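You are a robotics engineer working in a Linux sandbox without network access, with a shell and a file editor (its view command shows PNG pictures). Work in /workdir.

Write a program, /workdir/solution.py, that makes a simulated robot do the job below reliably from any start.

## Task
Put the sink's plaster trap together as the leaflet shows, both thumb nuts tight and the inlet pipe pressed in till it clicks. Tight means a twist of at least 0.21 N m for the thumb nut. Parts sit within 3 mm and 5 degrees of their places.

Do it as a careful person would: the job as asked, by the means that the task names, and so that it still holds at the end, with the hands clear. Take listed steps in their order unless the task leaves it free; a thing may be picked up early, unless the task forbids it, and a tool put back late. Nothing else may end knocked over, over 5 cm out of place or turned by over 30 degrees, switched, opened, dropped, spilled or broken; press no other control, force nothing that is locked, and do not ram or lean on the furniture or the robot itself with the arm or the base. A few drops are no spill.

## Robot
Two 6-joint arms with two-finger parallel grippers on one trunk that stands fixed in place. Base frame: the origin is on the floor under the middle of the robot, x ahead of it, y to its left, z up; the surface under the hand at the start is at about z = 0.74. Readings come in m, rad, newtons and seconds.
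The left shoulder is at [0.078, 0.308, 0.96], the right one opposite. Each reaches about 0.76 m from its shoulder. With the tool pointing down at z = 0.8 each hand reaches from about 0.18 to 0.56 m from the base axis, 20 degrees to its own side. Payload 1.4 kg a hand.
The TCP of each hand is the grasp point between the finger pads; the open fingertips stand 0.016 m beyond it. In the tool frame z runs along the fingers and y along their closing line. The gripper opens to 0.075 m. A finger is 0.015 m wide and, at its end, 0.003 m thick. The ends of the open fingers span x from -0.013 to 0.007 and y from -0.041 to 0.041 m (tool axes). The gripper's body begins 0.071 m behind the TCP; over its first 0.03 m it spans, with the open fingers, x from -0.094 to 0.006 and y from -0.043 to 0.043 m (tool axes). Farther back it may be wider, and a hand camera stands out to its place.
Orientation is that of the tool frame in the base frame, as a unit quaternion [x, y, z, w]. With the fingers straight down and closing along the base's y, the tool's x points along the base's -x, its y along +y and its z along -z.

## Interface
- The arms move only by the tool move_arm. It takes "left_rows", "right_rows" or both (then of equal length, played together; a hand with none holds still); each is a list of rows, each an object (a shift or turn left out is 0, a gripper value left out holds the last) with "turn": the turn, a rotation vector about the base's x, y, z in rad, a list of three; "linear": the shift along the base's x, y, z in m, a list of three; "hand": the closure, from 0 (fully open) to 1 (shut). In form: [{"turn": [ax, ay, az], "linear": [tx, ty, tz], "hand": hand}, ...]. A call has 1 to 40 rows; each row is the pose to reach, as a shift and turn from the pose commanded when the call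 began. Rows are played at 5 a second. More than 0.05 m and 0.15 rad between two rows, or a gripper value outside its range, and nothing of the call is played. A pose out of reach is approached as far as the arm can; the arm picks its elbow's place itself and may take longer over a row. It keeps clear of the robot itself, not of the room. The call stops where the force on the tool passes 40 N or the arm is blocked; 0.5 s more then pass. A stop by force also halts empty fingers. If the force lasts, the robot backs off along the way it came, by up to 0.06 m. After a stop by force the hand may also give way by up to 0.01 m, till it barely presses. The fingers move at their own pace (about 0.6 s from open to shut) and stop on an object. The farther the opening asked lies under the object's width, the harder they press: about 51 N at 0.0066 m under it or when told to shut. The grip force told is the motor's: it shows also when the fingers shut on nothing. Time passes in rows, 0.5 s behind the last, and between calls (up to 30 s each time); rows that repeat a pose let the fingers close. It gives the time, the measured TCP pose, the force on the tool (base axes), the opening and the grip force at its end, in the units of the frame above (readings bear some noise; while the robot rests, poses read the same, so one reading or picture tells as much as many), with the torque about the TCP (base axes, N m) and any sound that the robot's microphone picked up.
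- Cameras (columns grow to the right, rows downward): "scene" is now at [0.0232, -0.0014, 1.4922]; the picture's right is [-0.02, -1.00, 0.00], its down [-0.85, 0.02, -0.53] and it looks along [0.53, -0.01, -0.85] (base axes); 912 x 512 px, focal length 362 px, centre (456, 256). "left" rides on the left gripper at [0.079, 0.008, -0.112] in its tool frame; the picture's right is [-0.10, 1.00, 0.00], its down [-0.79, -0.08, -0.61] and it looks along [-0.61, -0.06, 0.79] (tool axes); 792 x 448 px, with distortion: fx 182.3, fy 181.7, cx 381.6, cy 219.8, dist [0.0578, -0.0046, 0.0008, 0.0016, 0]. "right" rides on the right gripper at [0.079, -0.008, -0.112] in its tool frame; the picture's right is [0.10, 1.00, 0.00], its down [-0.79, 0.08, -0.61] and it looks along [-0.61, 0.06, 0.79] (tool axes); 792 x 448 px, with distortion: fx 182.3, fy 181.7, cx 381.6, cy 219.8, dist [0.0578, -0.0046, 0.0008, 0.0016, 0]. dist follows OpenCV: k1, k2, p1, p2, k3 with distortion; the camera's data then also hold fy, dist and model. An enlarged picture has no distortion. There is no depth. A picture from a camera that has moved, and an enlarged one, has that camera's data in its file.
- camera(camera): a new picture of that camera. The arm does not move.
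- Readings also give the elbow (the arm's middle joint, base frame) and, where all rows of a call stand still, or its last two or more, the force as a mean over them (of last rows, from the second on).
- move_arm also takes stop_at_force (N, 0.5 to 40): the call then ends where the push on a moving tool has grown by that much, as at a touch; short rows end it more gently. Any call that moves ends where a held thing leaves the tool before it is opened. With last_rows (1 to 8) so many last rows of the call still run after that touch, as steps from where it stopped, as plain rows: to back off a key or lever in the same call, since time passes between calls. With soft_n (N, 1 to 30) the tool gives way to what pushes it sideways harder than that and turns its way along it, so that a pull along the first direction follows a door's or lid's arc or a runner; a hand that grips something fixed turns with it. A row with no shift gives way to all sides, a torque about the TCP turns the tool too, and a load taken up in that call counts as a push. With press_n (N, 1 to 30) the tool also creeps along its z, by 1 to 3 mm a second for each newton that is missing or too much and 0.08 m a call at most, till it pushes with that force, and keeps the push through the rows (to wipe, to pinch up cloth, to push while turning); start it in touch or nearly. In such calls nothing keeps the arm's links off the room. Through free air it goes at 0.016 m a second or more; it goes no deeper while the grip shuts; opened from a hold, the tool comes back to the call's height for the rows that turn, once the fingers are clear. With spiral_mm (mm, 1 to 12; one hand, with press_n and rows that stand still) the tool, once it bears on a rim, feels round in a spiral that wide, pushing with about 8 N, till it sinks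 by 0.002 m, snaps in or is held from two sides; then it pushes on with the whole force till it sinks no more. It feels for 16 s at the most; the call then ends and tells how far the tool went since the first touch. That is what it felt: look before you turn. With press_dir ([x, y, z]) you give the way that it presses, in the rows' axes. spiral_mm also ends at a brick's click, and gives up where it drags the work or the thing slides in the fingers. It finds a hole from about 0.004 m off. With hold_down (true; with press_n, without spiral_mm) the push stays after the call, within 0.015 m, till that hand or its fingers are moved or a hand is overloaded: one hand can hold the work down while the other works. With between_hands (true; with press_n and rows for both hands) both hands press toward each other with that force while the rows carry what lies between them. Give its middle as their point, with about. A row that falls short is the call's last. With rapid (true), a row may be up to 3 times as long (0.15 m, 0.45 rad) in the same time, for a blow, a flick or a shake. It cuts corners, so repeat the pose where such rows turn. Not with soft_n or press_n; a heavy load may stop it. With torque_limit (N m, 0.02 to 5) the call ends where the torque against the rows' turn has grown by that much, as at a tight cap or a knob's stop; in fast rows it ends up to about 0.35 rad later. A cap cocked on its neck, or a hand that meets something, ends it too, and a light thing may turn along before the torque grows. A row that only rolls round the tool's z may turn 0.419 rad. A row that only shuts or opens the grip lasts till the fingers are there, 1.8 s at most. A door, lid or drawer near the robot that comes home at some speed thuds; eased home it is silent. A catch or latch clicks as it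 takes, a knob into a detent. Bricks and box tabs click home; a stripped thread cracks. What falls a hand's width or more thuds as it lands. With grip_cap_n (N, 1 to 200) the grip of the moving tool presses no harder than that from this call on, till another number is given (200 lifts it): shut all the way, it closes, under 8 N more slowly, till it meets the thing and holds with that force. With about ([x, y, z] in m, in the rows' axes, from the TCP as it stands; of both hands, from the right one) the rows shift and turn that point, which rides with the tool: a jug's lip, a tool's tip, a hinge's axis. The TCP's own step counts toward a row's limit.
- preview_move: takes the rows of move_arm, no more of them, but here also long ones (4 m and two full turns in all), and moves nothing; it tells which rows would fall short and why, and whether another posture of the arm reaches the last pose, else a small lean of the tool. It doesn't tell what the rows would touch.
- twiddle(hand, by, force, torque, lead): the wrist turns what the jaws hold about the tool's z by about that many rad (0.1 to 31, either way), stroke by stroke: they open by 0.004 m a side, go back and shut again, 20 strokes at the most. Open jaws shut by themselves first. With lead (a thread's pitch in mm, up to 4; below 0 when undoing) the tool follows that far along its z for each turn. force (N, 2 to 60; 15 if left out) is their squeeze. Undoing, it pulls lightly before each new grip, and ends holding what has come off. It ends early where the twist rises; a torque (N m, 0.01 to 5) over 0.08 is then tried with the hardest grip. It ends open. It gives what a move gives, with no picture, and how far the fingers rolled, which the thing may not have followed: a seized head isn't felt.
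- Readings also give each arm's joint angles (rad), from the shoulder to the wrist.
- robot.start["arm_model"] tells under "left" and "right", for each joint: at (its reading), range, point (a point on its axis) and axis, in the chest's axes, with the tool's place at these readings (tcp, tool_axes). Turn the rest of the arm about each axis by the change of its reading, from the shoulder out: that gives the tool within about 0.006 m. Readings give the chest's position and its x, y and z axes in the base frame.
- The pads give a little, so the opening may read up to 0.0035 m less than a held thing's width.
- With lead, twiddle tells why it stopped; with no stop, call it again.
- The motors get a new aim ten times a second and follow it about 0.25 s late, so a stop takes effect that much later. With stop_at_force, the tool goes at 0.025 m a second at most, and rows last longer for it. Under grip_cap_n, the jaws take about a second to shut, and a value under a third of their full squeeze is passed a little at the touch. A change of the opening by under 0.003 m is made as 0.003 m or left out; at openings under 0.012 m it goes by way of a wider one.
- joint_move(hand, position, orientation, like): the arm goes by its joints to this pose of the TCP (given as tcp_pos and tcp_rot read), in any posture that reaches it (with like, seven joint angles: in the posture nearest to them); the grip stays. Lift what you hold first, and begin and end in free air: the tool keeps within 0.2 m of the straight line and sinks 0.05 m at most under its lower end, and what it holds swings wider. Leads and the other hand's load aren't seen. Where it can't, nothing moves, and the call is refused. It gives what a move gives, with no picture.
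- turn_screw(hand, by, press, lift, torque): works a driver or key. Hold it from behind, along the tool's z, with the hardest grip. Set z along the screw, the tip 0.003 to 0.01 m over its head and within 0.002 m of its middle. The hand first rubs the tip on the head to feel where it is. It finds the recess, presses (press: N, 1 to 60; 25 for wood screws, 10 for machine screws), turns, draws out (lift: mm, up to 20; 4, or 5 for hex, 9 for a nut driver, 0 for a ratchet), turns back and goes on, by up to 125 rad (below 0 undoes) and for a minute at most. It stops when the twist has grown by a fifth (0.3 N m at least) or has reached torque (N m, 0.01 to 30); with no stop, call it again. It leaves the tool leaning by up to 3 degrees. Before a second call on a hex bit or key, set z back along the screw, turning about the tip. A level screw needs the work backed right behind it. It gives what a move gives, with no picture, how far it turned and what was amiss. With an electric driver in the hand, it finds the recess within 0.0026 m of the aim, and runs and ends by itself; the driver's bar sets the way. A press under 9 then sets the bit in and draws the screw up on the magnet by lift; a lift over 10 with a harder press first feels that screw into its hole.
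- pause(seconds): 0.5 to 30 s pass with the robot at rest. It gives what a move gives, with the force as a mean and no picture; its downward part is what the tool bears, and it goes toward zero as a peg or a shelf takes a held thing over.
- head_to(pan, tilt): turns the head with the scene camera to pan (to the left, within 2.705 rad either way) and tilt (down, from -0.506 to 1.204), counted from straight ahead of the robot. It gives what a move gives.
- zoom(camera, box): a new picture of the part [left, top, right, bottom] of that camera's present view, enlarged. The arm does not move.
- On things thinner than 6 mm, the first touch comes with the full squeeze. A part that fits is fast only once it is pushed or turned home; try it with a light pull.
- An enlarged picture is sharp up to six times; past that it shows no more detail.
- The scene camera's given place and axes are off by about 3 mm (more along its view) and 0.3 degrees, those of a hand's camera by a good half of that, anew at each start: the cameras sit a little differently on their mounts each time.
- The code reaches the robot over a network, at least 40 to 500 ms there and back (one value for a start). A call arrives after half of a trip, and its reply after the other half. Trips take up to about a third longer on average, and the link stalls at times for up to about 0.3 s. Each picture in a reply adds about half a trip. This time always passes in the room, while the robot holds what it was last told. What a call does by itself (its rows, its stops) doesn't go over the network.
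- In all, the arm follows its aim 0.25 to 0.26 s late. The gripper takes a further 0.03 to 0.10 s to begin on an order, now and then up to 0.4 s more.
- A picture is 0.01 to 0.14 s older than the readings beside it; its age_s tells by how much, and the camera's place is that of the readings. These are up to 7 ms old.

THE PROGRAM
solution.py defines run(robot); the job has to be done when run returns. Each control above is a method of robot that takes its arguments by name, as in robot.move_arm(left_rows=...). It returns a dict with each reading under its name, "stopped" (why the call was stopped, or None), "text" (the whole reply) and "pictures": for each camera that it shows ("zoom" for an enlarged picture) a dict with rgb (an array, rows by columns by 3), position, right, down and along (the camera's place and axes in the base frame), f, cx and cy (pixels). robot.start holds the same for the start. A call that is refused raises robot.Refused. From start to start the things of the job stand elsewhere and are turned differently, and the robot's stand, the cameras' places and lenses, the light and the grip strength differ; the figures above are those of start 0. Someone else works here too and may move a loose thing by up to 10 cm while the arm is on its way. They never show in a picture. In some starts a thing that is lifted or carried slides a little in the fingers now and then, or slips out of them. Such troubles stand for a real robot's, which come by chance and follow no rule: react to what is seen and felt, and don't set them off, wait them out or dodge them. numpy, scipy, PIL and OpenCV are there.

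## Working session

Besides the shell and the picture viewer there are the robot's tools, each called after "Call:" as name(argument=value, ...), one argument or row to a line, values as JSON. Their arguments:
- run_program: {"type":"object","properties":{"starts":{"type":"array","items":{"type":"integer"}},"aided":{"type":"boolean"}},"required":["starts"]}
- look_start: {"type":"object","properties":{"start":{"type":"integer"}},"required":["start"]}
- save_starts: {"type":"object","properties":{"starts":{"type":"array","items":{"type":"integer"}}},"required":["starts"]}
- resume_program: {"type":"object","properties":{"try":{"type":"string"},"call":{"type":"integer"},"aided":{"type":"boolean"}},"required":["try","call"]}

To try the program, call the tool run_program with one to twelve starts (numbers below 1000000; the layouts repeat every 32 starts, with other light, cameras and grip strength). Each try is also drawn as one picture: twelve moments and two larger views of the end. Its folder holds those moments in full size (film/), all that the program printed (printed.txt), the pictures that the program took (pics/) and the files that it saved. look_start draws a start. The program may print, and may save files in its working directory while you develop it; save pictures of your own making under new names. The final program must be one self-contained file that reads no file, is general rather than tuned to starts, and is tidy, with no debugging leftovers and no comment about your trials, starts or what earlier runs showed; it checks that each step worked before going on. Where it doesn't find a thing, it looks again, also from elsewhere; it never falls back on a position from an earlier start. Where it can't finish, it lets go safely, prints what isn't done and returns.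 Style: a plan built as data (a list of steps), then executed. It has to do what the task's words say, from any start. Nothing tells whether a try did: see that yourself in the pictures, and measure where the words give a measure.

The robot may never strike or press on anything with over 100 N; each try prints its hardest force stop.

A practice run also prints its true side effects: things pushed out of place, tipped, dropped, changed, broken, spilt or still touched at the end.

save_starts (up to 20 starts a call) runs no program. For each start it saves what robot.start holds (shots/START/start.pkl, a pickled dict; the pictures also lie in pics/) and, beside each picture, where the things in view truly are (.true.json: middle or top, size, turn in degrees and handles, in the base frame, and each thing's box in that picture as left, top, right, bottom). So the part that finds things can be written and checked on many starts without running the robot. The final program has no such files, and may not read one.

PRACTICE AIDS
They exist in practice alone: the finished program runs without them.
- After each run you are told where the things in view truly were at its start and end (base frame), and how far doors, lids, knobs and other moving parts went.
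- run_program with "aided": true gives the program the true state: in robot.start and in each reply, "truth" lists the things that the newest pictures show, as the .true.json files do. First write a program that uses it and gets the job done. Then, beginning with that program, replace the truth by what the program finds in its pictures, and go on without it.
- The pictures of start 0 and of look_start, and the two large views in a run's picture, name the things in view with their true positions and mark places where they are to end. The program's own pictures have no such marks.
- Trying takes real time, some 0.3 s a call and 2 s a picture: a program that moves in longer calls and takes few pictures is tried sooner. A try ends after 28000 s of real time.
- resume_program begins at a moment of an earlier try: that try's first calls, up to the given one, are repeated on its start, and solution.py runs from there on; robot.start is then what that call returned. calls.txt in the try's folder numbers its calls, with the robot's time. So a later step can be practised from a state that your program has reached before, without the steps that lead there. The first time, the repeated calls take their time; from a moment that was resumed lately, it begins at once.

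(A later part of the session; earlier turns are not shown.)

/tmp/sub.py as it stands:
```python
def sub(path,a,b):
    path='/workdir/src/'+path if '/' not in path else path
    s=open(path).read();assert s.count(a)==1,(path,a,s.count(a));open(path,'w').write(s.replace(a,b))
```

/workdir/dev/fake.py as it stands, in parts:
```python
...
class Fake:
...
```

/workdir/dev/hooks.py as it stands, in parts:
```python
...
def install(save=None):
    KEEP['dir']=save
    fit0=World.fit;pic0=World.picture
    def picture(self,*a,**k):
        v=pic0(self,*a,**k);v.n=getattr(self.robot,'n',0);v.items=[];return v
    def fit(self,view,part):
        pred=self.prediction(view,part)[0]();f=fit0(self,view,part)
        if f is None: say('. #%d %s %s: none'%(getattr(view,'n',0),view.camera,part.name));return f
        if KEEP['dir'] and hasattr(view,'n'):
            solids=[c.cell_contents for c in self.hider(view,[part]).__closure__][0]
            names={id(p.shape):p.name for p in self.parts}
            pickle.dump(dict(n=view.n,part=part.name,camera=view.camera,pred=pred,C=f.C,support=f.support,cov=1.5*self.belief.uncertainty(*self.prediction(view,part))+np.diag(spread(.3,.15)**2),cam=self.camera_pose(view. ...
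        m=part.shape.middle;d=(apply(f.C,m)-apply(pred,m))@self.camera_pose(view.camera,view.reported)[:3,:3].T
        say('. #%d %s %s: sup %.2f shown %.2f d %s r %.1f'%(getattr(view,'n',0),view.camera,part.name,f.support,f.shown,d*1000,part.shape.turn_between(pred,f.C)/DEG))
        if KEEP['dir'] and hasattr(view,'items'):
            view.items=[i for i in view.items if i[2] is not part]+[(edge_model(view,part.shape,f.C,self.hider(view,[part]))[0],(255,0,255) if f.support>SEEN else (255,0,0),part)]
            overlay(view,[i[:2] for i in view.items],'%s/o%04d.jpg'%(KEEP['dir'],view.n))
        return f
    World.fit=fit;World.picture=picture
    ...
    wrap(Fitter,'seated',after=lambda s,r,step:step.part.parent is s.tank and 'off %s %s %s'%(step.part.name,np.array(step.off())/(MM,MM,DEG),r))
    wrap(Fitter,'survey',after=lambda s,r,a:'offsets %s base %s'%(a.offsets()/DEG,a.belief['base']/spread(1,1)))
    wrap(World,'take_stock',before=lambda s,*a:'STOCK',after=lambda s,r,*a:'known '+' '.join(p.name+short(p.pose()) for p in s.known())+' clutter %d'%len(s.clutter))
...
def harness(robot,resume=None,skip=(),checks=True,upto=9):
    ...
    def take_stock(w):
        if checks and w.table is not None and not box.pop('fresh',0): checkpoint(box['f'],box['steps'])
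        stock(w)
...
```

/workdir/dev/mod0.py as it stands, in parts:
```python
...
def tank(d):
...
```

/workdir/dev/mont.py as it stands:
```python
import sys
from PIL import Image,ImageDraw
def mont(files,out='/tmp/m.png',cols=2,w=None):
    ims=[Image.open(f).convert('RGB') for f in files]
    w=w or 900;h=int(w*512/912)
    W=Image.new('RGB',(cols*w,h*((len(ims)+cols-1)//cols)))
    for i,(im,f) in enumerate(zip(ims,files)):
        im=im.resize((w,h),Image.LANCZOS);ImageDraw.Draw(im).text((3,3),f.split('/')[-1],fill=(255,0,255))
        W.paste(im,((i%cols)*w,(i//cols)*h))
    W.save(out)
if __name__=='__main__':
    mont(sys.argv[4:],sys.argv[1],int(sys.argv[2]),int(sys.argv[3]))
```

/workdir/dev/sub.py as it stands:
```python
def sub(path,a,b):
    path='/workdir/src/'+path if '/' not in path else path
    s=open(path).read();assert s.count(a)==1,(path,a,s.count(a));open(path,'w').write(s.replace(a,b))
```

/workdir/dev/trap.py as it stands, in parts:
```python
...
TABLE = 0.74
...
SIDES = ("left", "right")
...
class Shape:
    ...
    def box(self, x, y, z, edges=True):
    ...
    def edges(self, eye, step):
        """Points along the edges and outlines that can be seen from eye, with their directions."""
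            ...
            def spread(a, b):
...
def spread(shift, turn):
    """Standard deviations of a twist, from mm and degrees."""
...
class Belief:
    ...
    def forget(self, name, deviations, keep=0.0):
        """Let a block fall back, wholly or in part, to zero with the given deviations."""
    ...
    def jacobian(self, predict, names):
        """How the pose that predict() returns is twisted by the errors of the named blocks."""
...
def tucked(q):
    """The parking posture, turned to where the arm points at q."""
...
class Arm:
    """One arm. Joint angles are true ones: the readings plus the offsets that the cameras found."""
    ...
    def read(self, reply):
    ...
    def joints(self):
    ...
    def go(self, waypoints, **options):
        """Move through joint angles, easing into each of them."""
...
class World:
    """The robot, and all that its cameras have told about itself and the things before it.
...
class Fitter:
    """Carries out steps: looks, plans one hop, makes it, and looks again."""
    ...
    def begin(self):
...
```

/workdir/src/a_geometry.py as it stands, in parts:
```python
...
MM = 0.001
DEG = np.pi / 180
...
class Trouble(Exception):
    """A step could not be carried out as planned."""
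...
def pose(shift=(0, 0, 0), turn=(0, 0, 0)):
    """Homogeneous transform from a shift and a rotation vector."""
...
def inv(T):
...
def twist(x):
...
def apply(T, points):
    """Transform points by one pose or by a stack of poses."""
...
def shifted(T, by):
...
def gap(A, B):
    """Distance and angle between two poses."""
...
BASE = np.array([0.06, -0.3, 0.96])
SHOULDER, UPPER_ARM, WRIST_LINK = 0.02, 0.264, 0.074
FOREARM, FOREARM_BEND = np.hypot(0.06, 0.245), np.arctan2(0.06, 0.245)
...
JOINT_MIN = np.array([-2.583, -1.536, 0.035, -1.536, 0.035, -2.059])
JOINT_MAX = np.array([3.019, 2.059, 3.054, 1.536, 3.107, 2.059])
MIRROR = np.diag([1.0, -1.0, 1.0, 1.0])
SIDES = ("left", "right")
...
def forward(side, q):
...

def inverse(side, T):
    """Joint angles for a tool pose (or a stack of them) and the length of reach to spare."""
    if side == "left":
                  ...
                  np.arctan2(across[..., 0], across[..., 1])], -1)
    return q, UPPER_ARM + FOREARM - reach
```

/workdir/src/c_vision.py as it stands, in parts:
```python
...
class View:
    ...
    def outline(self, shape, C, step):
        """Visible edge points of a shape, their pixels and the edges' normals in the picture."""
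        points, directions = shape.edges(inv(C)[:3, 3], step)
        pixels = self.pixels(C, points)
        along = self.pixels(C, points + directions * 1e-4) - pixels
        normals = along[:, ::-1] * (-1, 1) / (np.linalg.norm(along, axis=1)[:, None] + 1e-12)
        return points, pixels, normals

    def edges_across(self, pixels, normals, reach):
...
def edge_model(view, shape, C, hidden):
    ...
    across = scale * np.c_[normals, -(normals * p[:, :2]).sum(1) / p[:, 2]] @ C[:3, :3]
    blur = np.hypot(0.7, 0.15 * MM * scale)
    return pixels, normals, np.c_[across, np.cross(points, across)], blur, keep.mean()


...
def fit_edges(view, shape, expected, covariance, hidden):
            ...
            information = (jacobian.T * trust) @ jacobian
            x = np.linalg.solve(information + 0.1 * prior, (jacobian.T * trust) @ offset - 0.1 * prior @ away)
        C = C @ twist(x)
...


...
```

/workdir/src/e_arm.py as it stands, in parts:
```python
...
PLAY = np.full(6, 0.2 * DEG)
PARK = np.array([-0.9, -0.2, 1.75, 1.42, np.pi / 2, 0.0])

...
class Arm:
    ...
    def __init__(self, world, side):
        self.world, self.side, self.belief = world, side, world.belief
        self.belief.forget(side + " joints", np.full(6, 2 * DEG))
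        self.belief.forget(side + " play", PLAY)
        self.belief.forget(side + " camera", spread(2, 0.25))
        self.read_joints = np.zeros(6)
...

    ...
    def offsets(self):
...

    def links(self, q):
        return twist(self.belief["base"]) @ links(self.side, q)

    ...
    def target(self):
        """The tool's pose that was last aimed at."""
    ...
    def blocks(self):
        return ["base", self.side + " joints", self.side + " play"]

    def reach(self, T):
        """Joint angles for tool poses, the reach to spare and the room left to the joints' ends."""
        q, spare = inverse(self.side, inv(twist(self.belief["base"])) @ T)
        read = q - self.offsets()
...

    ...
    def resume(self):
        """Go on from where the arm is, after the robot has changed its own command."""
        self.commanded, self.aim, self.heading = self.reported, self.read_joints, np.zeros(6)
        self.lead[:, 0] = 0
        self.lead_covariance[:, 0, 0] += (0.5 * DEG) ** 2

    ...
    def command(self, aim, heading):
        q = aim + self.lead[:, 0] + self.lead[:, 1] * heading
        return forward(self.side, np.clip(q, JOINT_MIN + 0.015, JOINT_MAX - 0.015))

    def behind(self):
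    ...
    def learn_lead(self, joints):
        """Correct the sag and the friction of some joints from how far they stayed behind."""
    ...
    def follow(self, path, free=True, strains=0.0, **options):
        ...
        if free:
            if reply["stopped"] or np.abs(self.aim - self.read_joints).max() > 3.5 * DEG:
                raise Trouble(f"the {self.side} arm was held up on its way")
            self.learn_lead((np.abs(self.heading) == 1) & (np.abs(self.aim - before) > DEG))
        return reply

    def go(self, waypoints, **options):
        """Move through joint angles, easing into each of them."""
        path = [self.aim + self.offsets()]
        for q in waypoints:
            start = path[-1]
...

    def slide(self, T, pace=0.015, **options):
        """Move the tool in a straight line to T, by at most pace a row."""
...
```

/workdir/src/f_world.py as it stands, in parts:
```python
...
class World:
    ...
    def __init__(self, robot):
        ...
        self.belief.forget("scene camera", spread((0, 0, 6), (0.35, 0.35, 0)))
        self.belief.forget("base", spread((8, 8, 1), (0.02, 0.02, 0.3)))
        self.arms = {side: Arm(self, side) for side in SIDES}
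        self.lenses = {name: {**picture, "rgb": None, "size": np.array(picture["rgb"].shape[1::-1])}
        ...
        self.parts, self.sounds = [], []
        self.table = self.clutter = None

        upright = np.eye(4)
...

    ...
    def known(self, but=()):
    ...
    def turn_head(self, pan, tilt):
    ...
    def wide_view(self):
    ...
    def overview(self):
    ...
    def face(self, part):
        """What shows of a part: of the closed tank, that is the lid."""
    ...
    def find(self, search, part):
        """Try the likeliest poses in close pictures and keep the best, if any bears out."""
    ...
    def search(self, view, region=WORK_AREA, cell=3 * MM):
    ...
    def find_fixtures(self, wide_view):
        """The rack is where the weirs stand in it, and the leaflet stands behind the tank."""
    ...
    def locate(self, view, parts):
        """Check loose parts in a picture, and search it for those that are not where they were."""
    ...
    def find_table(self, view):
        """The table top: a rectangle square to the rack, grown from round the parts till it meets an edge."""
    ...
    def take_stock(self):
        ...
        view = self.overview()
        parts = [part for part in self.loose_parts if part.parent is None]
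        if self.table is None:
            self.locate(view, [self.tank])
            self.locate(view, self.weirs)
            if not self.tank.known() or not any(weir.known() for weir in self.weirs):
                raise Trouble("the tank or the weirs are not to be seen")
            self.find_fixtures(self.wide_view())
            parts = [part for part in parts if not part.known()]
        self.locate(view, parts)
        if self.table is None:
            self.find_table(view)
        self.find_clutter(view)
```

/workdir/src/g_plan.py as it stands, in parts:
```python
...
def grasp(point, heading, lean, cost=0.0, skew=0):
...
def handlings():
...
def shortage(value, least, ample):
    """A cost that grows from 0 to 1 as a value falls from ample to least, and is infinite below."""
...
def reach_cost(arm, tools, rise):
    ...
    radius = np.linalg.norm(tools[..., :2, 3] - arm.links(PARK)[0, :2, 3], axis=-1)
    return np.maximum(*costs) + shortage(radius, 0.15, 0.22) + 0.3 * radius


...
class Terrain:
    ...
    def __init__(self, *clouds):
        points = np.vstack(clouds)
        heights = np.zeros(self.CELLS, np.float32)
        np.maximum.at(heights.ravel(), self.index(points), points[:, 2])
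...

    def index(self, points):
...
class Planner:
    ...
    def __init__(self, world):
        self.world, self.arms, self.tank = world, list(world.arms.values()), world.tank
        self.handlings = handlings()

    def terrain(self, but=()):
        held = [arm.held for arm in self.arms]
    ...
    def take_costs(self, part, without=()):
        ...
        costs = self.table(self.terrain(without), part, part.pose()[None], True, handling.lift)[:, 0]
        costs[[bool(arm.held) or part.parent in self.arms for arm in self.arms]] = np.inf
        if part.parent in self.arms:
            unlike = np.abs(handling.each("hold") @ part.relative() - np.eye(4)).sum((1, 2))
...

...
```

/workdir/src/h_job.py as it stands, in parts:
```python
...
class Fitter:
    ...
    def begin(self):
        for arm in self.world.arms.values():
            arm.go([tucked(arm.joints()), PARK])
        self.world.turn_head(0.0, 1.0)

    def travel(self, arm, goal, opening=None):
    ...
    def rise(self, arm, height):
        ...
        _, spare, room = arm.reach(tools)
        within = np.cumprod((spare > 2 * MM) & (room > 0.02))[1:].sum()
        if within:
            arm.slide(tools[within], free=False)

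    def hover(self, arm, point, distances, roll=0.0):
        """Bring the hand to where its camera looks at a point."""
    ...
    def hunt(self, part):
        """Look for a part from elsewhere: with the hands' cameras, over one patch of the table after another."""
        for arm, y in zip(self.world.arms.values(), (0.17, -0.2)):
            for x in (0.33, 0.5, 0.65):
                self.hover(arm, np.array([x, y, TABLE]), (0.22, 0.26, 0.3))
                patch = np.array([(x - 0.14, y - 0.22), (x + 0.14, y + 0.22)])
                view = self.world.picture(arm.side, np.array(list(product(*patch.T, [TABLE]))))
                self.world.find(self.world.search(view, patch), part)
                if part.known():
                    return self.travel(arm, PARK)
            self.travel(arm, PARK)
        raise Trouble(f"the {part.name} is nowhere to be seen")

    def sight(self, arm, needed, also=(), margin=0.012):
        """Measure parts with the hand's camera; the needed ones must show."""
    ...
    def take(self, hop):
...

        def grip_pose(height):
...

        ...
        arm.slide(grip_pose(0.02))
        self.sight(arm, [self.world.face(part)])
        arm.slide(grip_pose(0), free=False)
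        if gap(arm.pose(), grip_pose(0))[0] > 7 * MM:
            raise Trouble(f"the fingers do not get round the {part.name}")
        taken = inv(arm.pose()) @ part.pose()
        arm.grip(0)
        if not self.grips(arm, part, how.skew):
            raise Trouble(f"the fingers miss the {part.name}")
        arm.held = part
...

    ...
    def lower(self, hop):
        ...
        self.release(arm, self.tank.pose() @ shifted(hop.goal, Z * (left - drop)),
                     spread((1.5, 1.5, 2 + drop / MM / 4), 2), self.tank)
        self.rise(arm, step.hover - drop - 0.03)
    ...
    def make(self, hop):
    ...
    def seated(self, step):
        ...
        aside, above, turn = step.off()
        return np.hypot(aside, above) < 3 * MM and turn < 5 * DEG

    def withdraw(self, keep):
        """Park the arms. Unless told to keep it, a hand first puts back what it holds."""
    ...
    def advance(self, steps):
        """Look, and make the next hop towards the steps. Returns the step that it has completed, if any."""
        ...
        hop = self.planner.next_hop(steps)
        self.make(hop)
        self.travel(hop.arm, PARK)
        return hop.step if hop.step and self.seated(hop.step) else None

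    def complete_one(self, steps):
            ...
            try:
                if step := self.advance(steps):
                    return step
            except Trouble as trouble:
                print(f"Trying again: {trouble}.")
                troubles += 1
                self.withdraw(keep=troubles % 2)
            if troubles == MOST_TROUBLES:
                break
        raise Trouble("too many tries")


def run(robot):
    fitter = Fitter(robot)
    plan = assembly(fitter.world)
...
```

```bash
cd /workdir/dev; python3 - <<'EOF'
from sub import sub
# body
sub('a_geometry.py','''MIRROR = np.diag''','''DECK_CORNER = np.array([0.162, 0.848])
HAND_BALLS = np.array([(-29, 0, -54, 78), (86, 0, -110, 28), (-44, 0, -200, 80)]) * MM
MIRROR = np.diag''')
sub('a_geometry.py','''def inverse(side, T):
    """Joint angles for a tool pose (or a stack of them) and the length of reach to spare."""''','''def body_gap(T):
    """How far the right hand at T stays from the robot's deck and from its own shoulder."""
    balls = apply(T, HAND_BALLS[:, :3])
    deck = np.linalg.norm(np.maximum(balls[..., ::2] - DECK_CORNER, 0), axis=-1) - HAND_BALLS[:, 3]
    return np.minimum(deck.min(-1), np.linalg.norm(balls[..., 2, :] - BASE, axis=-1) - 0.19)


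def inverse(side, T):
    """Joint angles for a tool pose (or a stack of them), and by what length it is within reach."""''')
sub('a_geometry.py','''    return q, UPPER_ARM + FOREARM - reach''','''    return q, np.minimum(UPPER_ARM + FOREARM - reach, body_gap(T))''')
sub('g_plan.py''','''    return np.maximum(*costs) + shortage(radius, 0.15, 0.22) + 0.3 * radius''','''    return np.maximum(*costs) + 0.3 * radius''')
# per-arm base
sub('f_world.py','''        self.belief.forget("base", spread((8, 8, 1), (0.02, 0.02, 0.3)))
''','')
sub('e_arm.py','''        self.belief.forget(side + " joints", np.full(6, 2 * DEG))
''','''        self.belief.forget(side + " base", spread((13, 11, 4), (0.02, 0.02, 0.3)))
        self.belief.forget(side + " joints", np.array([0.8, 1, 1.3, 2.8, 2.5, 2.5]) * DEG)
''')
sub('e_arm.py','''    def links(self, q):
        return twist(self.belief["base"]) @ links(self.side, q)''','''    def base(self):
        return twist(self.belief[self.side + " base"])

    def links(self, q):
        return self.base() @ links(self.side, q)''')
sub('e_arm.py','''        return ["base", self.side + " joints", self.side + " play"]''','''        return [f"{self.side} {block}" for block in ("base", "joints", "play")]''')
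sub('e_arm.py','''inv(twist(self.belief["base"])) @ T''','''inv(self.base()) @ T''')
sub('e_arm.py','''spread(2, 0.25))''','''spread((1.7, 1.7, 3), 0.25))''')
# trim
sub('e_arm.py','''        self.commanded, self.aim, self.heading = self.reported, self.read_joints, np.zeros(6)
''','''        self.commanded, self.aim = self.reported, self.read_joints
        self.heading, self.trim = np.zeros(6), np.zeros(3)
''')
sub('e_arm.py','''        return forward(self.side, np.clip(q, JOINT_MIN + 0.015, JOINT_MAX - 0.015))
''','''        return shifted(forward(self.side, np.clip(q, JOINT_MIN + 0.015, JOINT_MAX - 0.015)), self.trim)

    def error(self):
        return (self.target() - self.pose())[:3, 3]

    def take_up(self):
        """Make up, from now on, for the height by which the tool has missed its aim."""
        self.trim += Z * np.clip(self.error()[2], -0.01, 0.01)
''')
sub('e_arm.py','''            if reply["stopped"] or np.abs(self.aim - self.read_joints).max() > 3.5 * DEG:
                raise Trouble(f"the {self.side} arm was held up on its way")
            self.learn_lead((np.abs(self.heading) == 1) & (np.abs(self.aim - before) > DEG))
''','''            if reply["stopped"] or np.linalg.norm(self.error()) > 0.03:
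                raise Trouble(f"the {self.side} arm was held up on its way")
            if self.aim[2] > STRETCHED:
                self.learn_lead((np.abs(self.heading) == 1) & (np.abs(self.aim - before) > DEG))
''')
sub('e_arm.py','''PARK = np.array''','''STRETCHED = 55 * DEG
PARK = np.array''')
sub('e_arm.py','''        path = [self.aim + self.offsets()]
        for q in waypoints:''','''        path, self.trim = [self.aim + self.offsets()], np.zeros(3)
        for q in waypoints:''')
sub('h_job.py','''        within = np.cumprod((spare > 2 * MM) & (room > 0.02))[1:].sum()
''','''        within, arm.trim = np.cumprod((spare > 2 * MM) & (room > 0.02))[1:].sum(), np.zeros(3)
''')
sub('h_job.py','''        self.sight(arm, [self.world.face(part)])
        arm.slide(grip_pose(0), free=False)
        if gap(''','''        self.sight(arm, [self.world.face(part)])
        for _ in range(2):
            if abs(arm.error()[2]) > 3 * MM:
                arm.take_up()
            arm.slide(grip_pose(0), free=False)
            if abs(arm.error()[2]) < 3 * MM:
                break
        if gap(''')
# thinning
sub('c_vision.py','''        """Visible edge points of a shape, their pixels and the edges' normals in the picture."""
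        points, directions = shape.edges(inv(C)[:3, 3], step)
        pixels = self.pixels(C, points)
        along = self.pixels(C, points + directions * 1e-4) - pixels
        normals = along[:, ::-1] * (-1, 1) / (np.linalg.norm(along, axis=1)[:, None] + 1e-12)
        return points, pixels, normals
''','''        """Visible edge points of a shape, fewer where an edge is foreshortened, with their pixels and
        the edges' normals in the picture."""
        points, directions = shape.edges(inv(C)[:3, 3], step)
        pixels = self.pixels(C, points)
        along = self.pixels(C, points + directions * 1e-4) - pixels
        length = np.linalg.norm(along, axis=1) + 1e-12
        share = np.minimum(length / (0.6 * np.percentile(length, 90)), 1)
        kept = np.diff(np.floor(np.cumsum(share)), prepend=0) > 0
        return points[kept], pixels[kept], along[kept, ::-1] * (-1, 1) / length[kept, None]
''')
sub('c_vision.py','''    blur = np.hypot(0.7, 0.15 * MM * scale)''','''    blur = np.hypot(0.7, 0.25 * MM * scale)''')
sub('c_vision.py','''information + 0.1 * prior, (jacobian.T * trust) @ offset - 0.1 * prior @ away)''','''information + 0.4 * prior, (jacobian.T * trust) @ offset - 0.4 * prior @ away)''')
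# seat
sub('h_job.py','''spread((1.5, 1.5, 2 + drop / MM / 4), 2), self.tank)''','''spread((1, 1, 2 + drop / MM / 4), 1), self.tank)''')
sub('h_job.py','''        return np.hypot(aside, above) < 3 * MM and turn < 5 * DEG''','''        return np.hypot(aside, max(above, 0)) < 3 * MM and turn < 5 * DEG''')
# failure memory
sub('g_plan.py','''        self.handlings = handlings()
''','''        self.handlings = handlings()
        self.failures = []
''')
sub('g_plan.py','''        costs[[bool(arm.held) or part.parent in self.arms for arm in self.arms]] = np.inf
''','''        for hop in self.failures:
            if hop.part is part:
                unlike = [gap(grasp.take, hop.grasp.take)[1] / (12 * DEG) for grasp in handling.grasps]
                costs[self.arms.index(hop.arm)] += 0.3 + np.exp(-np.square(unlike))[:, None]
        costs[[bool(arm.held) or part.parent in self.arms for arm in self.arms]] = np.inf
''')
EOF
grep -n "chosen" ../src/g_plan.py; sed -i "s/a.belief\['base'\]/a.belief[a.side+' base']/" hooks.py
```

```text
301:        (costs, goals, seating), chosen = chains[chain], handling.grasps[g]
302:        chosen = replace(chosen, take=variants(part, np.eye(4))[take[a, g].argmin()] @ chosen.take)
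303:        return Hop(self.arms[a], part, chosen, goals[costs[a, g].argmin()], seating)
```

```bash
cd /workdir/dev; python3 - <<'EOF'
from sub import sub
sub('g_plan.py','''                unlike = [gap(grasp.take, hop.grasp.take)[1] / (12 * DEG) for grasp in handling.grasps]
                costs[self.arms.index(hop.arm)] += 0.3 + np.exp(-np.square(unlike))[:, None]
''','''                unlike = np.array([np.hypot(gap(grasp.hold, hop.grasp.hold)[1] / DEG, grasp.skew - hop.grasp.skew)
                                   for grasp in handling.grasps])
                costs[self.arms.index(hop.arm)] += 0.3 + np.exp(-(unlike[:, None] / 12) ** 2)
''')
sub('h_job.py','''        self.make(hop)
        self.travel(hop.arm, PARK)
''','''        self.planner.failures.append(hop)
        self.make(hop)
        self.planner.failures.pop()
        self.travel(hop.arm, PARK)
''')
sub('h_job.py','''            try:
                if step := self.advance(steps):
                    return step
            except Trouble as trouble:
                print(f"Trying again: {trouble}.")
                troubles += 1
                self.withdraw(keep=troubles % 2)
''','''            try:
                self.withdraw(keep=troubles % 2)
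                if step := self.advance(steps):
                    return step
            except Trouble as trouble:
                print(f"Trying again: {trouble}.")
                troubles += 1
''')
sub('h_job.py','''        for arm in self.world.arms.values():
            arm.go([tucked(arm.joints()), PARK])
        self.world.turn_head(0.0, 1.0)
''','''        """Park the arms, and find the tank, the weirs and what stands fast round them."""
        world = self.world
        for arm in world.arms.values():
            arm.go([tucked(arm.joints()), PARK])
        world.turn_head(0.0, 1.0)
        view = world.overview()
        for parts in ([self.tank], world.weirs):
            world.locate(view, parts)
            if not any(part.known() for part in parts):
                self.hunt(parts[0])
        world.find_fixtures(world.wide_view())
        world.locate(view, [part for part in world.loose_parts if not part.known()])
        world.find_table(view)
''')
sub('h_job.py','''        """Look for a part from elsewhere: with the hands' cameras, over one patch of the table after another."""
        for arm, y in zip(self.world.arms.values(), (0.17, -0.2)):
            for x in (0.33, 0.5, 0.65):
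                self.hover(arm, np.array([x, y, TABLE]), (0.22, 0.26, 0.3))
                patch = np.array([(x - 0.14, y - 0.22), (x + 0.14, y + 0.22)])
                view = self.world.picture(arm.side, np.array(list(product(*patch.T, [TABLE]))))
                self.world.find(self.world.search(view, patch), part)
                if part.known():
                    return self.travel(arm, PARK)
            self.travel(arm, PARK)
        raise''','''        """Look for a part from elsewhere: with the hands' cameras, at one patch of the table after another.
        Until the table is mapped, the hands stay high."""
        for arm, y in zip(self.world.arms.values(), (0.17, -0.2)):
            for x in (0.33, 0.5, 0.65):
                if self.world.table:
                    self.hover(arm, np.array([x, y, TABLE]), (0.22, 0.26, 0.3))
                else:
                    arm.go([tucked([0.4])])
                patch = np.array([(x - 0.14, y - 0.22), (x + 0.14, y + 0.22)])
                view = self.world.picture(arm.side, np.array(list(product(*patch.T, [TABLE]))))
                self.world.find(self.world.search(view, patch), part)
                if part.known():
                    break
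            self.travel(arm, PARK)
            if part.known():
                return
        raise''')
sub('f_world.py','''        parts = [part for part in self.loose_parts if part.parent is None]
        if self.table is None:
            self.locate(view, [self.tank])
            self.locate(view, self.weirs)
            if not self.tank.known() or not any(weir.known() for weir in self.weirs):
                raise Trouble("the tank or the weirs are not to be seen")
            self.find_fixtures(self.wide_view())
            parts = [part for part in parts if not part.known()]
        self.locate(view, parts)
        if self.table is None:
            self.find_table(view)
''','''        self.locate(view, [part for part in self.loose_parts if part.parent is None])
''')
sub('f_world.py','''        self.table = self.clutter = None
''','''        self.table, self.clutter = None, np.zeros((0, 3))
''')
sub('g_plan.py','''        points = np.vstack(clouds)
''','''        points = np.vstack(clouds)
''')
EOF
python3 build.py; cat tstock.py; cat tplan.py
```

```text
2004 lines
import os;os.environ['OMP_NUM_THREADS']='1'
import sys,time,pickle,io,contextlib
from trap import *
import hooks,fake
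from PIL import Image
hooks.install()
for run in sys.argv[1:]:
    f=fake.Fake('/workdir/runs/'+run);w=World(f);t=time.time();buf=io.StringIO()
    with contextlib.redirect_stdout(buf):
        w.turn_head(0,1);w.take_stock()
    open('/tmp/'+run+'.txt','w').write(buf.getvalue())
    print(run,'%.0fs'%(time.time()-t),'missing',[p.name for p in w.parts if p.local is None],'table',w.table[1].ravel()*1000,'clutter',len(w.clutter),'leaflet',w.leaflet.local is not None and hooks.short(w.leaflet.pose()))
    v=w.overview();C=inv(w.camera_pose('scene',v.reported));fr,(lo,hi)=w.table
    ring=np.vstack([np.linspace(a,b,80) for a,b in(([*lo,0],[lo[0],hi[1],0]),([*lo,0],[hi[0],lo[1],0]),([*hi,0],[lo[0],hi[1],0]),([*hi,0],[hi[0],lo[1],0]))])
    hooks.overlay(v,[(v.outline(p.shape,C@p.pose(),.006)[1],(255,0,255)) for p in w.known()]+[(v.pixels(C@fr,ring),(0,255,0)),(v.pixels(C,w.clutter),(0,0,255))],'/tmp/'+run+'.jpg')
    w.robot=None;pickle.dump(w,open('/tmp/'+run+'.pkl','wb'))
"""tplan.py world...: plans whole jobs offline; name:seed scatters the small parts anew."""
import os;os.environ['OMP_NUM_THREADS']='1'
import sys,time,pickle
from trap import *
import hooks
def brief(h,P):
    t=h.part.pose()@h.grasp.take;g=(h.goal if h.step is None else P.tank.pose()@h.goal);gt=g@h.grasp.hold;tl=lambda T:tilt_of(T@spin(Y,np.pi))/DEG
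    sk=h.grasp.skew
    return '%s:%s(%.0f%s s%.0f)>%s(%.0f s%.0f)'%(h.arm.side[0].upper(),h.part.name.split()[0],tl(t),' skew%.0f'%sk if sk>1 else '',h.arm.reach(t)[1]*1000,('seat+%.0f'%((h.goal-h.step.seat)[2,3]*1000)).replace('+0','') if h.step else '%.0f,%.0f,%s'%(*g[:2,3]*1000,'y%.0f'%(yaw_of(g)/DEG) if h.part.name in('tank','lid') else 'ly' if tilt_of(g)>1 else 'up'),tl(gt),h.arm.reach(gt)[1]*1000)
def scatter(w,rng):
    fam2=abs(abs(yaw_of(w.tank.pose()))-np.pi)<.5;parts=[w.basket,*w.nuts,w.pipe]
    for p in parts: p.lose()
    for p in parts:
        while True:
            x,y=(rng.uniform(.24,.45),rng.uniform(-.23,.17)) if fam2 else (rng.uniform(.26,.7 if p in w.nuts else .66),w.tank.pose()[1,3]-rng.uniform(.12,.25))
            T=on_table(x,y,rng.uniform(0,6.3))@(lying(p.shape,83*DEG) if p is w.pipe else np.eye(4))
            if w.on_top(T[:3,3],.025) and Terrain(*map(surface,w.known())).cost(T[None],surface(p,np.eye(4),True),(1,1,1,1,0))[0]==0: break
        p.put(T,loose(1,1))
def plan(name):
    run,*seed=name.split(':');w=pickle.load(open('/tmp/009_start%s.pkl'%run,'rb'))
    if run in('2','11'): w.belief.mean[w.belief.slices['base'].start]=w.weirs[1].pose()[0,3]-.66
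    if seed: scatter(w,np.random.default_rng(int(seed[0])))
    f=Fitter.__new__(Fitter);f.world,f.tank=w,w.tank;P=f.planner=Planner(w);steps=assembly(w);out=[];worst=0
    for a in w.arms.values(): a.read_joints=PARK.copy()
    while steps and len(out)<30:
        t=time.time();P.easiest_first(steps);s=steps[0]
        if not s.part.known(): out.append('MISSING '+s.part.name);steps.pop(0);continue
        try: h=P.next_hop(steps)
        except Trouble: out.append('NONE '+s.part.name+hooks.short(s.part.pose()));steps.pop(0);continue
        worst=max(worst,time.time()-t);out.append(brief(h,P))
        if h.step: h.part.put(w.tank.pose()@s.seat,spread(1,1),w.tank);steps.pop(0)
        else: h.part.put(h.goal,loose(1,1))
    return '== %s (%d hops, %.0fs) '%(name,len(out),worst)+' '.join(out if '-v' in sys.argv else [o for o in out if o[:2] not in('L:','R:')])
if __name__=='__main__':
    from multiprocessing import Pool
    for l in Pool(2).imap(plan,[a for a in sys.argv[1:] if a[0]!='-']): print(l,flush=True)
```

```bash
cd /workdir/dev; python3 - <<'EOF'
s=open('tstock.py').read()
s=s.replace("f=fake.Fake('/workdir/runs/'+run);w=World(f);","f=fake.Fake('/workdir/runs/'+run);F=Fitter(f);w=F.world;Arm.go=lambda *a,**k:None;").replace("w.turn_head(0,1);w.take_stock()","F.begin();w.take_stock()")
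open('tstock.py','w').write(s)
s=open('tplan.py').read()
s=s.replace("    if run in('2','11'): w.belief.mean[w.belief.slices['base'].start]=w.weirs[1].pose()[0,3]-.66\n","    for side in SIDES*(run in('2','11')): w.belief.mean[w.belief.slices[side+' base'].start]=w.weirs[1].pose()[0,3]-.66\n")
open('tplan.py','w').write(s)
s=open('hooks.py').read()
s=s.replace("if checks and w.table is not None and not box.pop('fresh',0)","if checks and not box.pop('fresh',0)")
open('hooks.py','w').write(s)
EOF
(python3 tstock.py 009_start1 009_start2 009_start3 009_start5 & python3 tstock.py 009_start7 009_start8 009_start11 009_start13; wait); python3 tplan.py -v 1 2 3 5 7 8 11 13
```

```text
009_start7 10s missing ['leaflet'] table [-283.3 -738.1  400.5 -327.8] clutter 4 leaflet False
009_start8 9s missing [] table [-227.1 -848.5  474.9 -327.8] clutter 0 leaflet (765.0 120.7 740.1 y-97.2 t28.6)
009_start11 8s missing [] table [ 215.  -265.9  859.2  226. ] clutter 0 leaflet (517.9 -218.1 740.2 y-179.0 t28.7)
009_start13 11s missing ['leaflet'] table [-389.5 -855.   295.3 -271.6] clutter 927 leaflet False
009_start1 9s missing [] table [-334.3 -848.   385.6 -268.9] clutter 209 leaflet (689.1 36.7 740.3 y-100.0 t28.6)
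009_start2 10s missing [] table [ 207.2 -245.1  863.2  222.6] clutter 4 leaflet (547.9 -187.8 739.9 y176.8 t28.5)
009_start3 10s missing ['leaflet'] table [-284.3 -734.6  347.4 -331. ] clutter 4 leaflet False
009_start5 16s missing ['second nut', 'pipe', 'leaflet'] table [-333.1 -608.4  352.  -222. ] clutter 336 leaflet False
== 1 (12 hops, 3s) L:lid(0 s36)>335,210,y-90(0 s95) R:tank(20 s68)>380,-60,y-118(20 s44) L:green(20 s126)>seat(20 s59) L:blue(20 s110)>seat(20 s95) L:yellow(20 s97)>seat(20 s81) R:basket(10 s50)>seat(10 s69) L:lid(0 s87)>seat(0 s52) R:first(0 s41)>seat(0 s97) R:second(0 s60)>seat(0 s48) R:pipe(15 s34)>435,-231,ly(15 s133) R:pipe(43 s45)>310,-245,up(40 s45) R:pipe(20 s38)>seat(20 s90)
== 2 (13 hops, 3s) L:tank(30 s47)>405,-90,y-179(30 s105) L:yellow(63 skew21 s26)>seat+30(63 s162) L:blue(69 skew27 s14)>seat+30(69 s164) L:lid(0 s36)>460,70,y180(0 s57) L:green(69 skew45 s10)>seat+45(69 s122) R:basket(30 s21)>seat(30 s138) R:lid(30 s49)>seat(30 s97) L:second(0 s96)>310,105,up(0 s69) R:second(0 s43)>seat(0 s91) R:first(0 s47)>seat(0 s33) L:pipe(23 s6)>374,200,ly(23 s88) R:pipe(53 s65)>360,35,up(30 s54) R:pipe(20 s63)>seat(20 s81)
== 3 (12 hops, 3s) L:lid(30 s68)>410,245,y-90(30 s160) R:tank(30 s45)>455,-120,y-147(30 s85) L:green(30 s107)>seat(30 s49) L:blue(40 s132)>seat+15(40 s70) L:yellow(30 s79)>seat+15(30 s40) R:basket(20 s153)>seat(20 s74) R:lid(45 s24)>seat(45 s116) R:first(0 s159)>seat(0 s49) R:second(0 s44)>seat(0 s33) R:pipe(20 s27)>410,14,ly(20 s67) R:pipe(43 s50)>485,-245,up(40 s142) R:pipe(20 s135)>seat(20 s54)
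== 5 (8 hops, 3s) L:green(50 s50)>seat+45(50 s63) L:blue(40 s111)>seat+15(40 s68) R:yellow(40 s53)>seat+30(40 s101) R:basket(40 s170)>seat(40 s48) R:lid(45 s51)>seat(45 s41) NONE first nut(316.6 -221.9 740.0 y-0.0 t0.0) MISSING second nut MISSING pipe
== 7 (15 hops, 4s) R:basket(10 s65)>460,-245,up(10 s121) L:lid(0 s37)>410,315,y90(0 s160) L:tank(40 s63)>430,0,y-105(40 s36) L:green(20 s79)>seat(20 s68) L:blue(20 s69)>seat(20 s101) L:yellow(20 s57)>seat(20 s86) R:basket(30 s140)>seat(30 s73) L:lid(0 s162)>seat(0 s60) L:tank(20 s70)>405,240,y-90(20 s45) R:first(25 s62)>360,0,up(25 s78) L:first(0 s68)>seat(0 s116) R:second(44 s33)>360,0,up(44 s63) L:second(0 s68)>seat(0 s63) R:pipe(27 s52)>385,0,up(60 s59) L:pipe(0 s66)>seat(0 s148)
== 8 (14 hops, 3s) L:lid(0 s64)>410,350,y-90(0 s160) L:tank(30 s50)>405,120,y-96(30 s22) L:green(20 s83)>seat(20 s89) L:blue(20 s77)>seat(20 s103) L:yellow(20 s69)>seat(20 s96) L:basket(40 s72)>seat(40 s162) L:lid(0 s160)>seat(0 s108) R:first(0 s39)>360,-70,up(0 s127) L:first(0 s42)>seat(0 s126) R:second(44 s29)>360,-70,up(44 s63) L:second(0 s42)>seat(0 s32) R:pipe(23 s33)>399,-165,ly(23 s115) L:pipe(43 s103)>385,315,up(40 s80) L:pipe(0 s121)>seat(0 s132)
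== 11 (10 hops, 3s) R:tank(10 s68)>380,-90,y-160(10 s144) L:yellow(57 skew27 s25)>seat+45(57 s114) L:blue(63 skew36 s18)>seat+45(63 s148) NONE green weir(736.4 0.5 746.0 y-0.3 t0.0) R:basket(10 s52)>seat(10 s80) L:lid(45 s27)>seat(45 s26) R:second(0 s15)>seat(0 s99) R:first(0 s55)>seat(0 s71) L:pipe(43 s106)>285,35,up(40 s78) R:pipe(10 s48)>seat(10 s58)
== 13 (10 hops, 3s) L:lid(0 s28)>335,210,y-90(0 s93) R:tank(10 s41)>380,-60,y-119(10 s69) L:green(20 s108)>seat(20 s59) L:blue(20 s88)>seat(20 s95) L:yellow(20 s69)>seat(20 s81) R:basket(10 s141)>seat(10 s69) L:lid(0 s87)>seat(0 s52) R:first(0 s96)>seat(0 s96) R:second(0 s43)>seat(0 s48) NONE pipe(777.6 -92.8 756.0 y-95.0 t83.1)
```

```bash
cd /workdir/dev; cat fake.py; python3 mont.py /tmp/m.png 2 900 /tmp/009_start5.jpg /tmp/009_start13.jpg /tmp/009_start3.jpg /tmp/009_start7.jpg; grep -h "leaflet\|pipe\|nut" /tmp/009_start5.txt /tmp/009_start13.txt /tmp/009_start3.txt /tmp/009_start7.txt | grep -v known | cut -c1-100
```

```text
"""A stand-in robot that serves crops of one logged overview, for testing the finding offline."""
import numpy as np,cv2,rec
class Fake:
    Refused=RuntimeError
    def __init__(s,run):
        L=rec.load(run);s.n=0
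        pics=[(n,rec.filled(r)) for n,k,r in L[1:] if r.get('pictures')]
        s.wide=[r for n,r in pics if n=='camera'][0];s.over=[r for n,r in pics if n=='zoom'][0];s.truth=s.over.get('truth')
        s.start=dict([r for n,k,r in L if 't' in r][-1]);s.start['pictures']={c:dict(p,rgb=np.zeros((512,912,3) if c=='scene' else (448,792,3),np.uint8)) for c,p in L[0][2]['pictures'].items()}
    def head_to(s,**k): return s.start
    def camera(s,camera): s.n+=1;return s.wide
    def zoom(s,camera,box):
        s.n+=1;w=s.wide['pictures']['scene'];o=s.over['pictures']['zoom'];k=912/(box[2]-box[0])
        p=dict(w,f=w['f']*k,cx=(w['cx']-box[0])*k,cy=(w['cy']-box[1])*k)
        def warp(q,mode):
            a=p['f']/q['f'];M=np.array([[a,0,p['cx']-.5-a*(q['cx']-.5)],[0,a,p['cy']-.5-a*(q['cy']-.5)]])
            return cv2.warpAffine(q['rgb'],M,(912,512),flags=cv2.INTER_CUBIC),cv2.warpAffine(np.ones((512,912),np.float32),M,(912,512))
        a,_=warp(w,0);b,m=warp(o,0);p['rgb']=np.where(m[...,None]>.99,b,a)
        return {'pictures':{'zoom':p}}
. #9 scene leaflet: sup 0.32 shown 0.97 d [-8.   2.5  1. ] r 1.3
. #10 scene leaflet: sup 0.22 shown 0.97 d [-2.5  0.5  0.1] r 2.4
. #11 scene leaflet: sup 0.26 shown 0.96 d [-9.4  1.2  0.5] r 2.3
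. #12 scene leaflet: sup 0.25 shown 0.96 d [9.7 8.7 0.7] r 4.0
. #15 scene first nut: sup 0.64 shown 1.00 d [-0.1 -0.  -0.6] r 0.1
. #16 scene second nut: sup 0.21 shown 1.00 d [ 0.6 -0.6  0.7] r 0.2
. #17 scene second nut: sup 0.19 shown 1.00 d [ 0.3 -5.3 -0.1] r 0.1
. #18 scene second nut: sup 0.22 shown 1.00 d [-1.4  8.  -0.1] r 0.1
. #19 scene second nut: sup 0.30 shown 1.00 d [ 3.6 -0.   2.4] r 0.3
. #20 scene pipe: sup 0.18 shown 1.00 d [-1.1 -0.4  0.8] r 10.7
. #21 scene pipe: sup 0.04 shown 0.49 d [ 0.7  4.4 -0.1] r 9.4
. #22 scene pipe: sup 0.08 shown 0.45 d [-7.4  1.   0.7] r 7.5
. #23 scene pipe: sup 0.10 shown 1.00 d [-2.6 -2.2 -0.1] r 0.6
  . #24 scene first nut: sup 0.75 shown 1.00 d [ 0.1 -0.1 -0.2] r 0.0
  . #25 scene second nut: sup 0.21 shown 1.00 d [ 0.7 -0.6  0.6] r 0.2
  . #26 scene second nut: sup 0.19 shown 1.00 d [ 2.9 -5.3  0. ] r 0.1
  . #27 scene second nut: sup 0.30 shown 1.00 d [3.8 0.  2.2] r 0.3
  . #28 scene second nut: sup 0.21 shown 1.00 d [-2.1  2.7 -0.8] r 0.3
  . #29 scene pipe: sup 0.18 shown 1.00 d [ 0.7 -1.3  1.1] r 10.5
  . #30 scene pipe: sup 0.06 shown 0.51 d [ 0.6  3.9 -0. ] r 9.8
  . #31 scene pipe: sup 0.10 shown 1.00 d [-2.7 -2.2 -0.1] r 0.6
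  . #32 scene pipe: sup 0.07 shown 0.43 d [-7.6  1.   0.5] r 7.4
. #9 scene leaflet: sup 0.30 shown 0.99 d [-4.1 -5.   0.2] r 0.8
. #10 scene leaflet: sup 0.26 shown 0.99 d [-5.5 -6.8 -1.2] r 0.6
. #11 scene leaflet: sup 0.11 shown 1.00 d [ 3.5 -3.1  0.7] r 0.3
. #12 scene leaflet: sup 0.23 shown 0.99 d [-1.  -1.9  0.2] r 6.8
. #15 scene first nut: sup 0.72 shown 1.00 d [ 0.9 -1.8 -0.3] r 0.1
. #16 scene second nut: sup 0.70 shown 1.00 d [ 3.8 -3.2 -0.2] r 0.1
. #17 scene pipe: sup 0.46 shown 1.00 d [ 5.  -1.5  0.2] r 1.0
. #18 scene pipe: sup 0.41 shown 1.00 d [-1.1  3.5  0.4] r 2.7
. #19 scene pipe: sup 0.30 shown 1.00 d [-0.4 -0.5  0.2] r 2.1
. #20 scene pipe: sup 0.27 shown 1.00 d [ 3.1 -0.9  0.5] r 0.9
  . #21 scene first nut: sup 0.78 shown 1.00 d [ 0.  -0.1 -0.1] r 0.0
  . #21 scene second nut: sup 0.78 shown 1.00 d [ 0.1 -0.1 -0.1] r 0.0
  . #21 scene pipe: sup 0.44 shown 1.00 d [-0.2 -0.1  0.2] r 0.2
  . #21 scene pipe: sup 0.44 shown 1.00 d [ 1.7 -1.  -0.1] r 10.7
. #10 scene leaflet: sup 0.28 shown 0.94 d [-9.3  1.   2.3] r 0.5
. #11 scene leaflet: sup 0.22 shown 0.94 d [-3.7 -0.8  0.4] r 1.9
. #12 scene leaflet: sup 0.17 shown 1.00 d [-6.1 -0.8  0.8] r 0.7
. #13 scene leaflet: sup 0.17 shown 0.94 d [ 0.1 -2.1 -0.3] r 2.4
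. #16 scene first nut: sup 0.69 shown 1.00 d [ 0.  -0.5 -0.5] r 0.1
. #17 scene second nut: sup 0.71 shown 1.00 d [ 3.4 -2.5 -0.1] r 0.0
. #18 scene pipe: sup 0.32 shown 1.00 d [ 3.5 -1.4  0.8] r 1.9
. #19 scene pipe: sup 0.25 shown 1.00 d [ 2.4 -1.8  0.2] r 3.4
. #20 scene pipe: sup 0.24 shown 1.00 d [2.7 2.9 0.1] r 1.1
. #21 scene pipe: sup 0.37 shown 1.00 d [-1.7 -0.3  0.2] r 1.3
  . #22 scene first nut: sup 0.76 shown 1.00 d [ 0.1 -0.1 -0.2] r 0.0
  . #22 scene second nut: sup 0.77 shown 1.00 d [ 0.1 -0.  -0.1] r 0.0
  . #22 scene pipe: sup 0.40 shown 1.00 d [ 0.1  0.1 -0.3] r 0.3
  . #22 scene pipe: sup 0.40 shown 1.00 d [-0.   0.2 -0.2] r 0.5
. #9 scene leaflet: sup 0.32 shown 0.96 d [-5.2 -2.4  1. ] r 2.0
. #10 scene leaflet: sup 0.24 shown 0.98 d [-7.3  0.2 -0.7] r 2.0
. #11 scene leaflet: sup 0.24 shown 0.97 d [-7.9 -6.4  1.6] r 1.7
. #12 scene leaflet: sup 0.28 shown 0.98 d [-22.2  -1.5   2.7] r 11.1
. #15 scene first nut: sup 0.67 shown 1.00 d [ 2.7 -0.4 -0.5] r 0.0
. #16 scene second nut: sup 0.68 shown 1.00 d [ 4.3 -1.4 -0.9] r 0.1
. #17 scene pipe: sup 0.19 shown 1.00 d [ 1.2  0.5 -0.1] r 6.9
. #18 scene pipe: sup 0.53 shown 1.00 d [ 0.7  1.1 -0.3] r 0.4
  . #19 scene first nut: sup 0.76 shown 1.00 d [ 0.2 -0.  -0.2] r 0.1
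  . #19 scene second nut: sup 0.76 shown 1.00 d [ 0.2 -0.1 -0.2] r 0.1
  . #19 scene pipe: sup 0.63 shown 1.00 d [-0.   0.  -0.1] r 0.1
```

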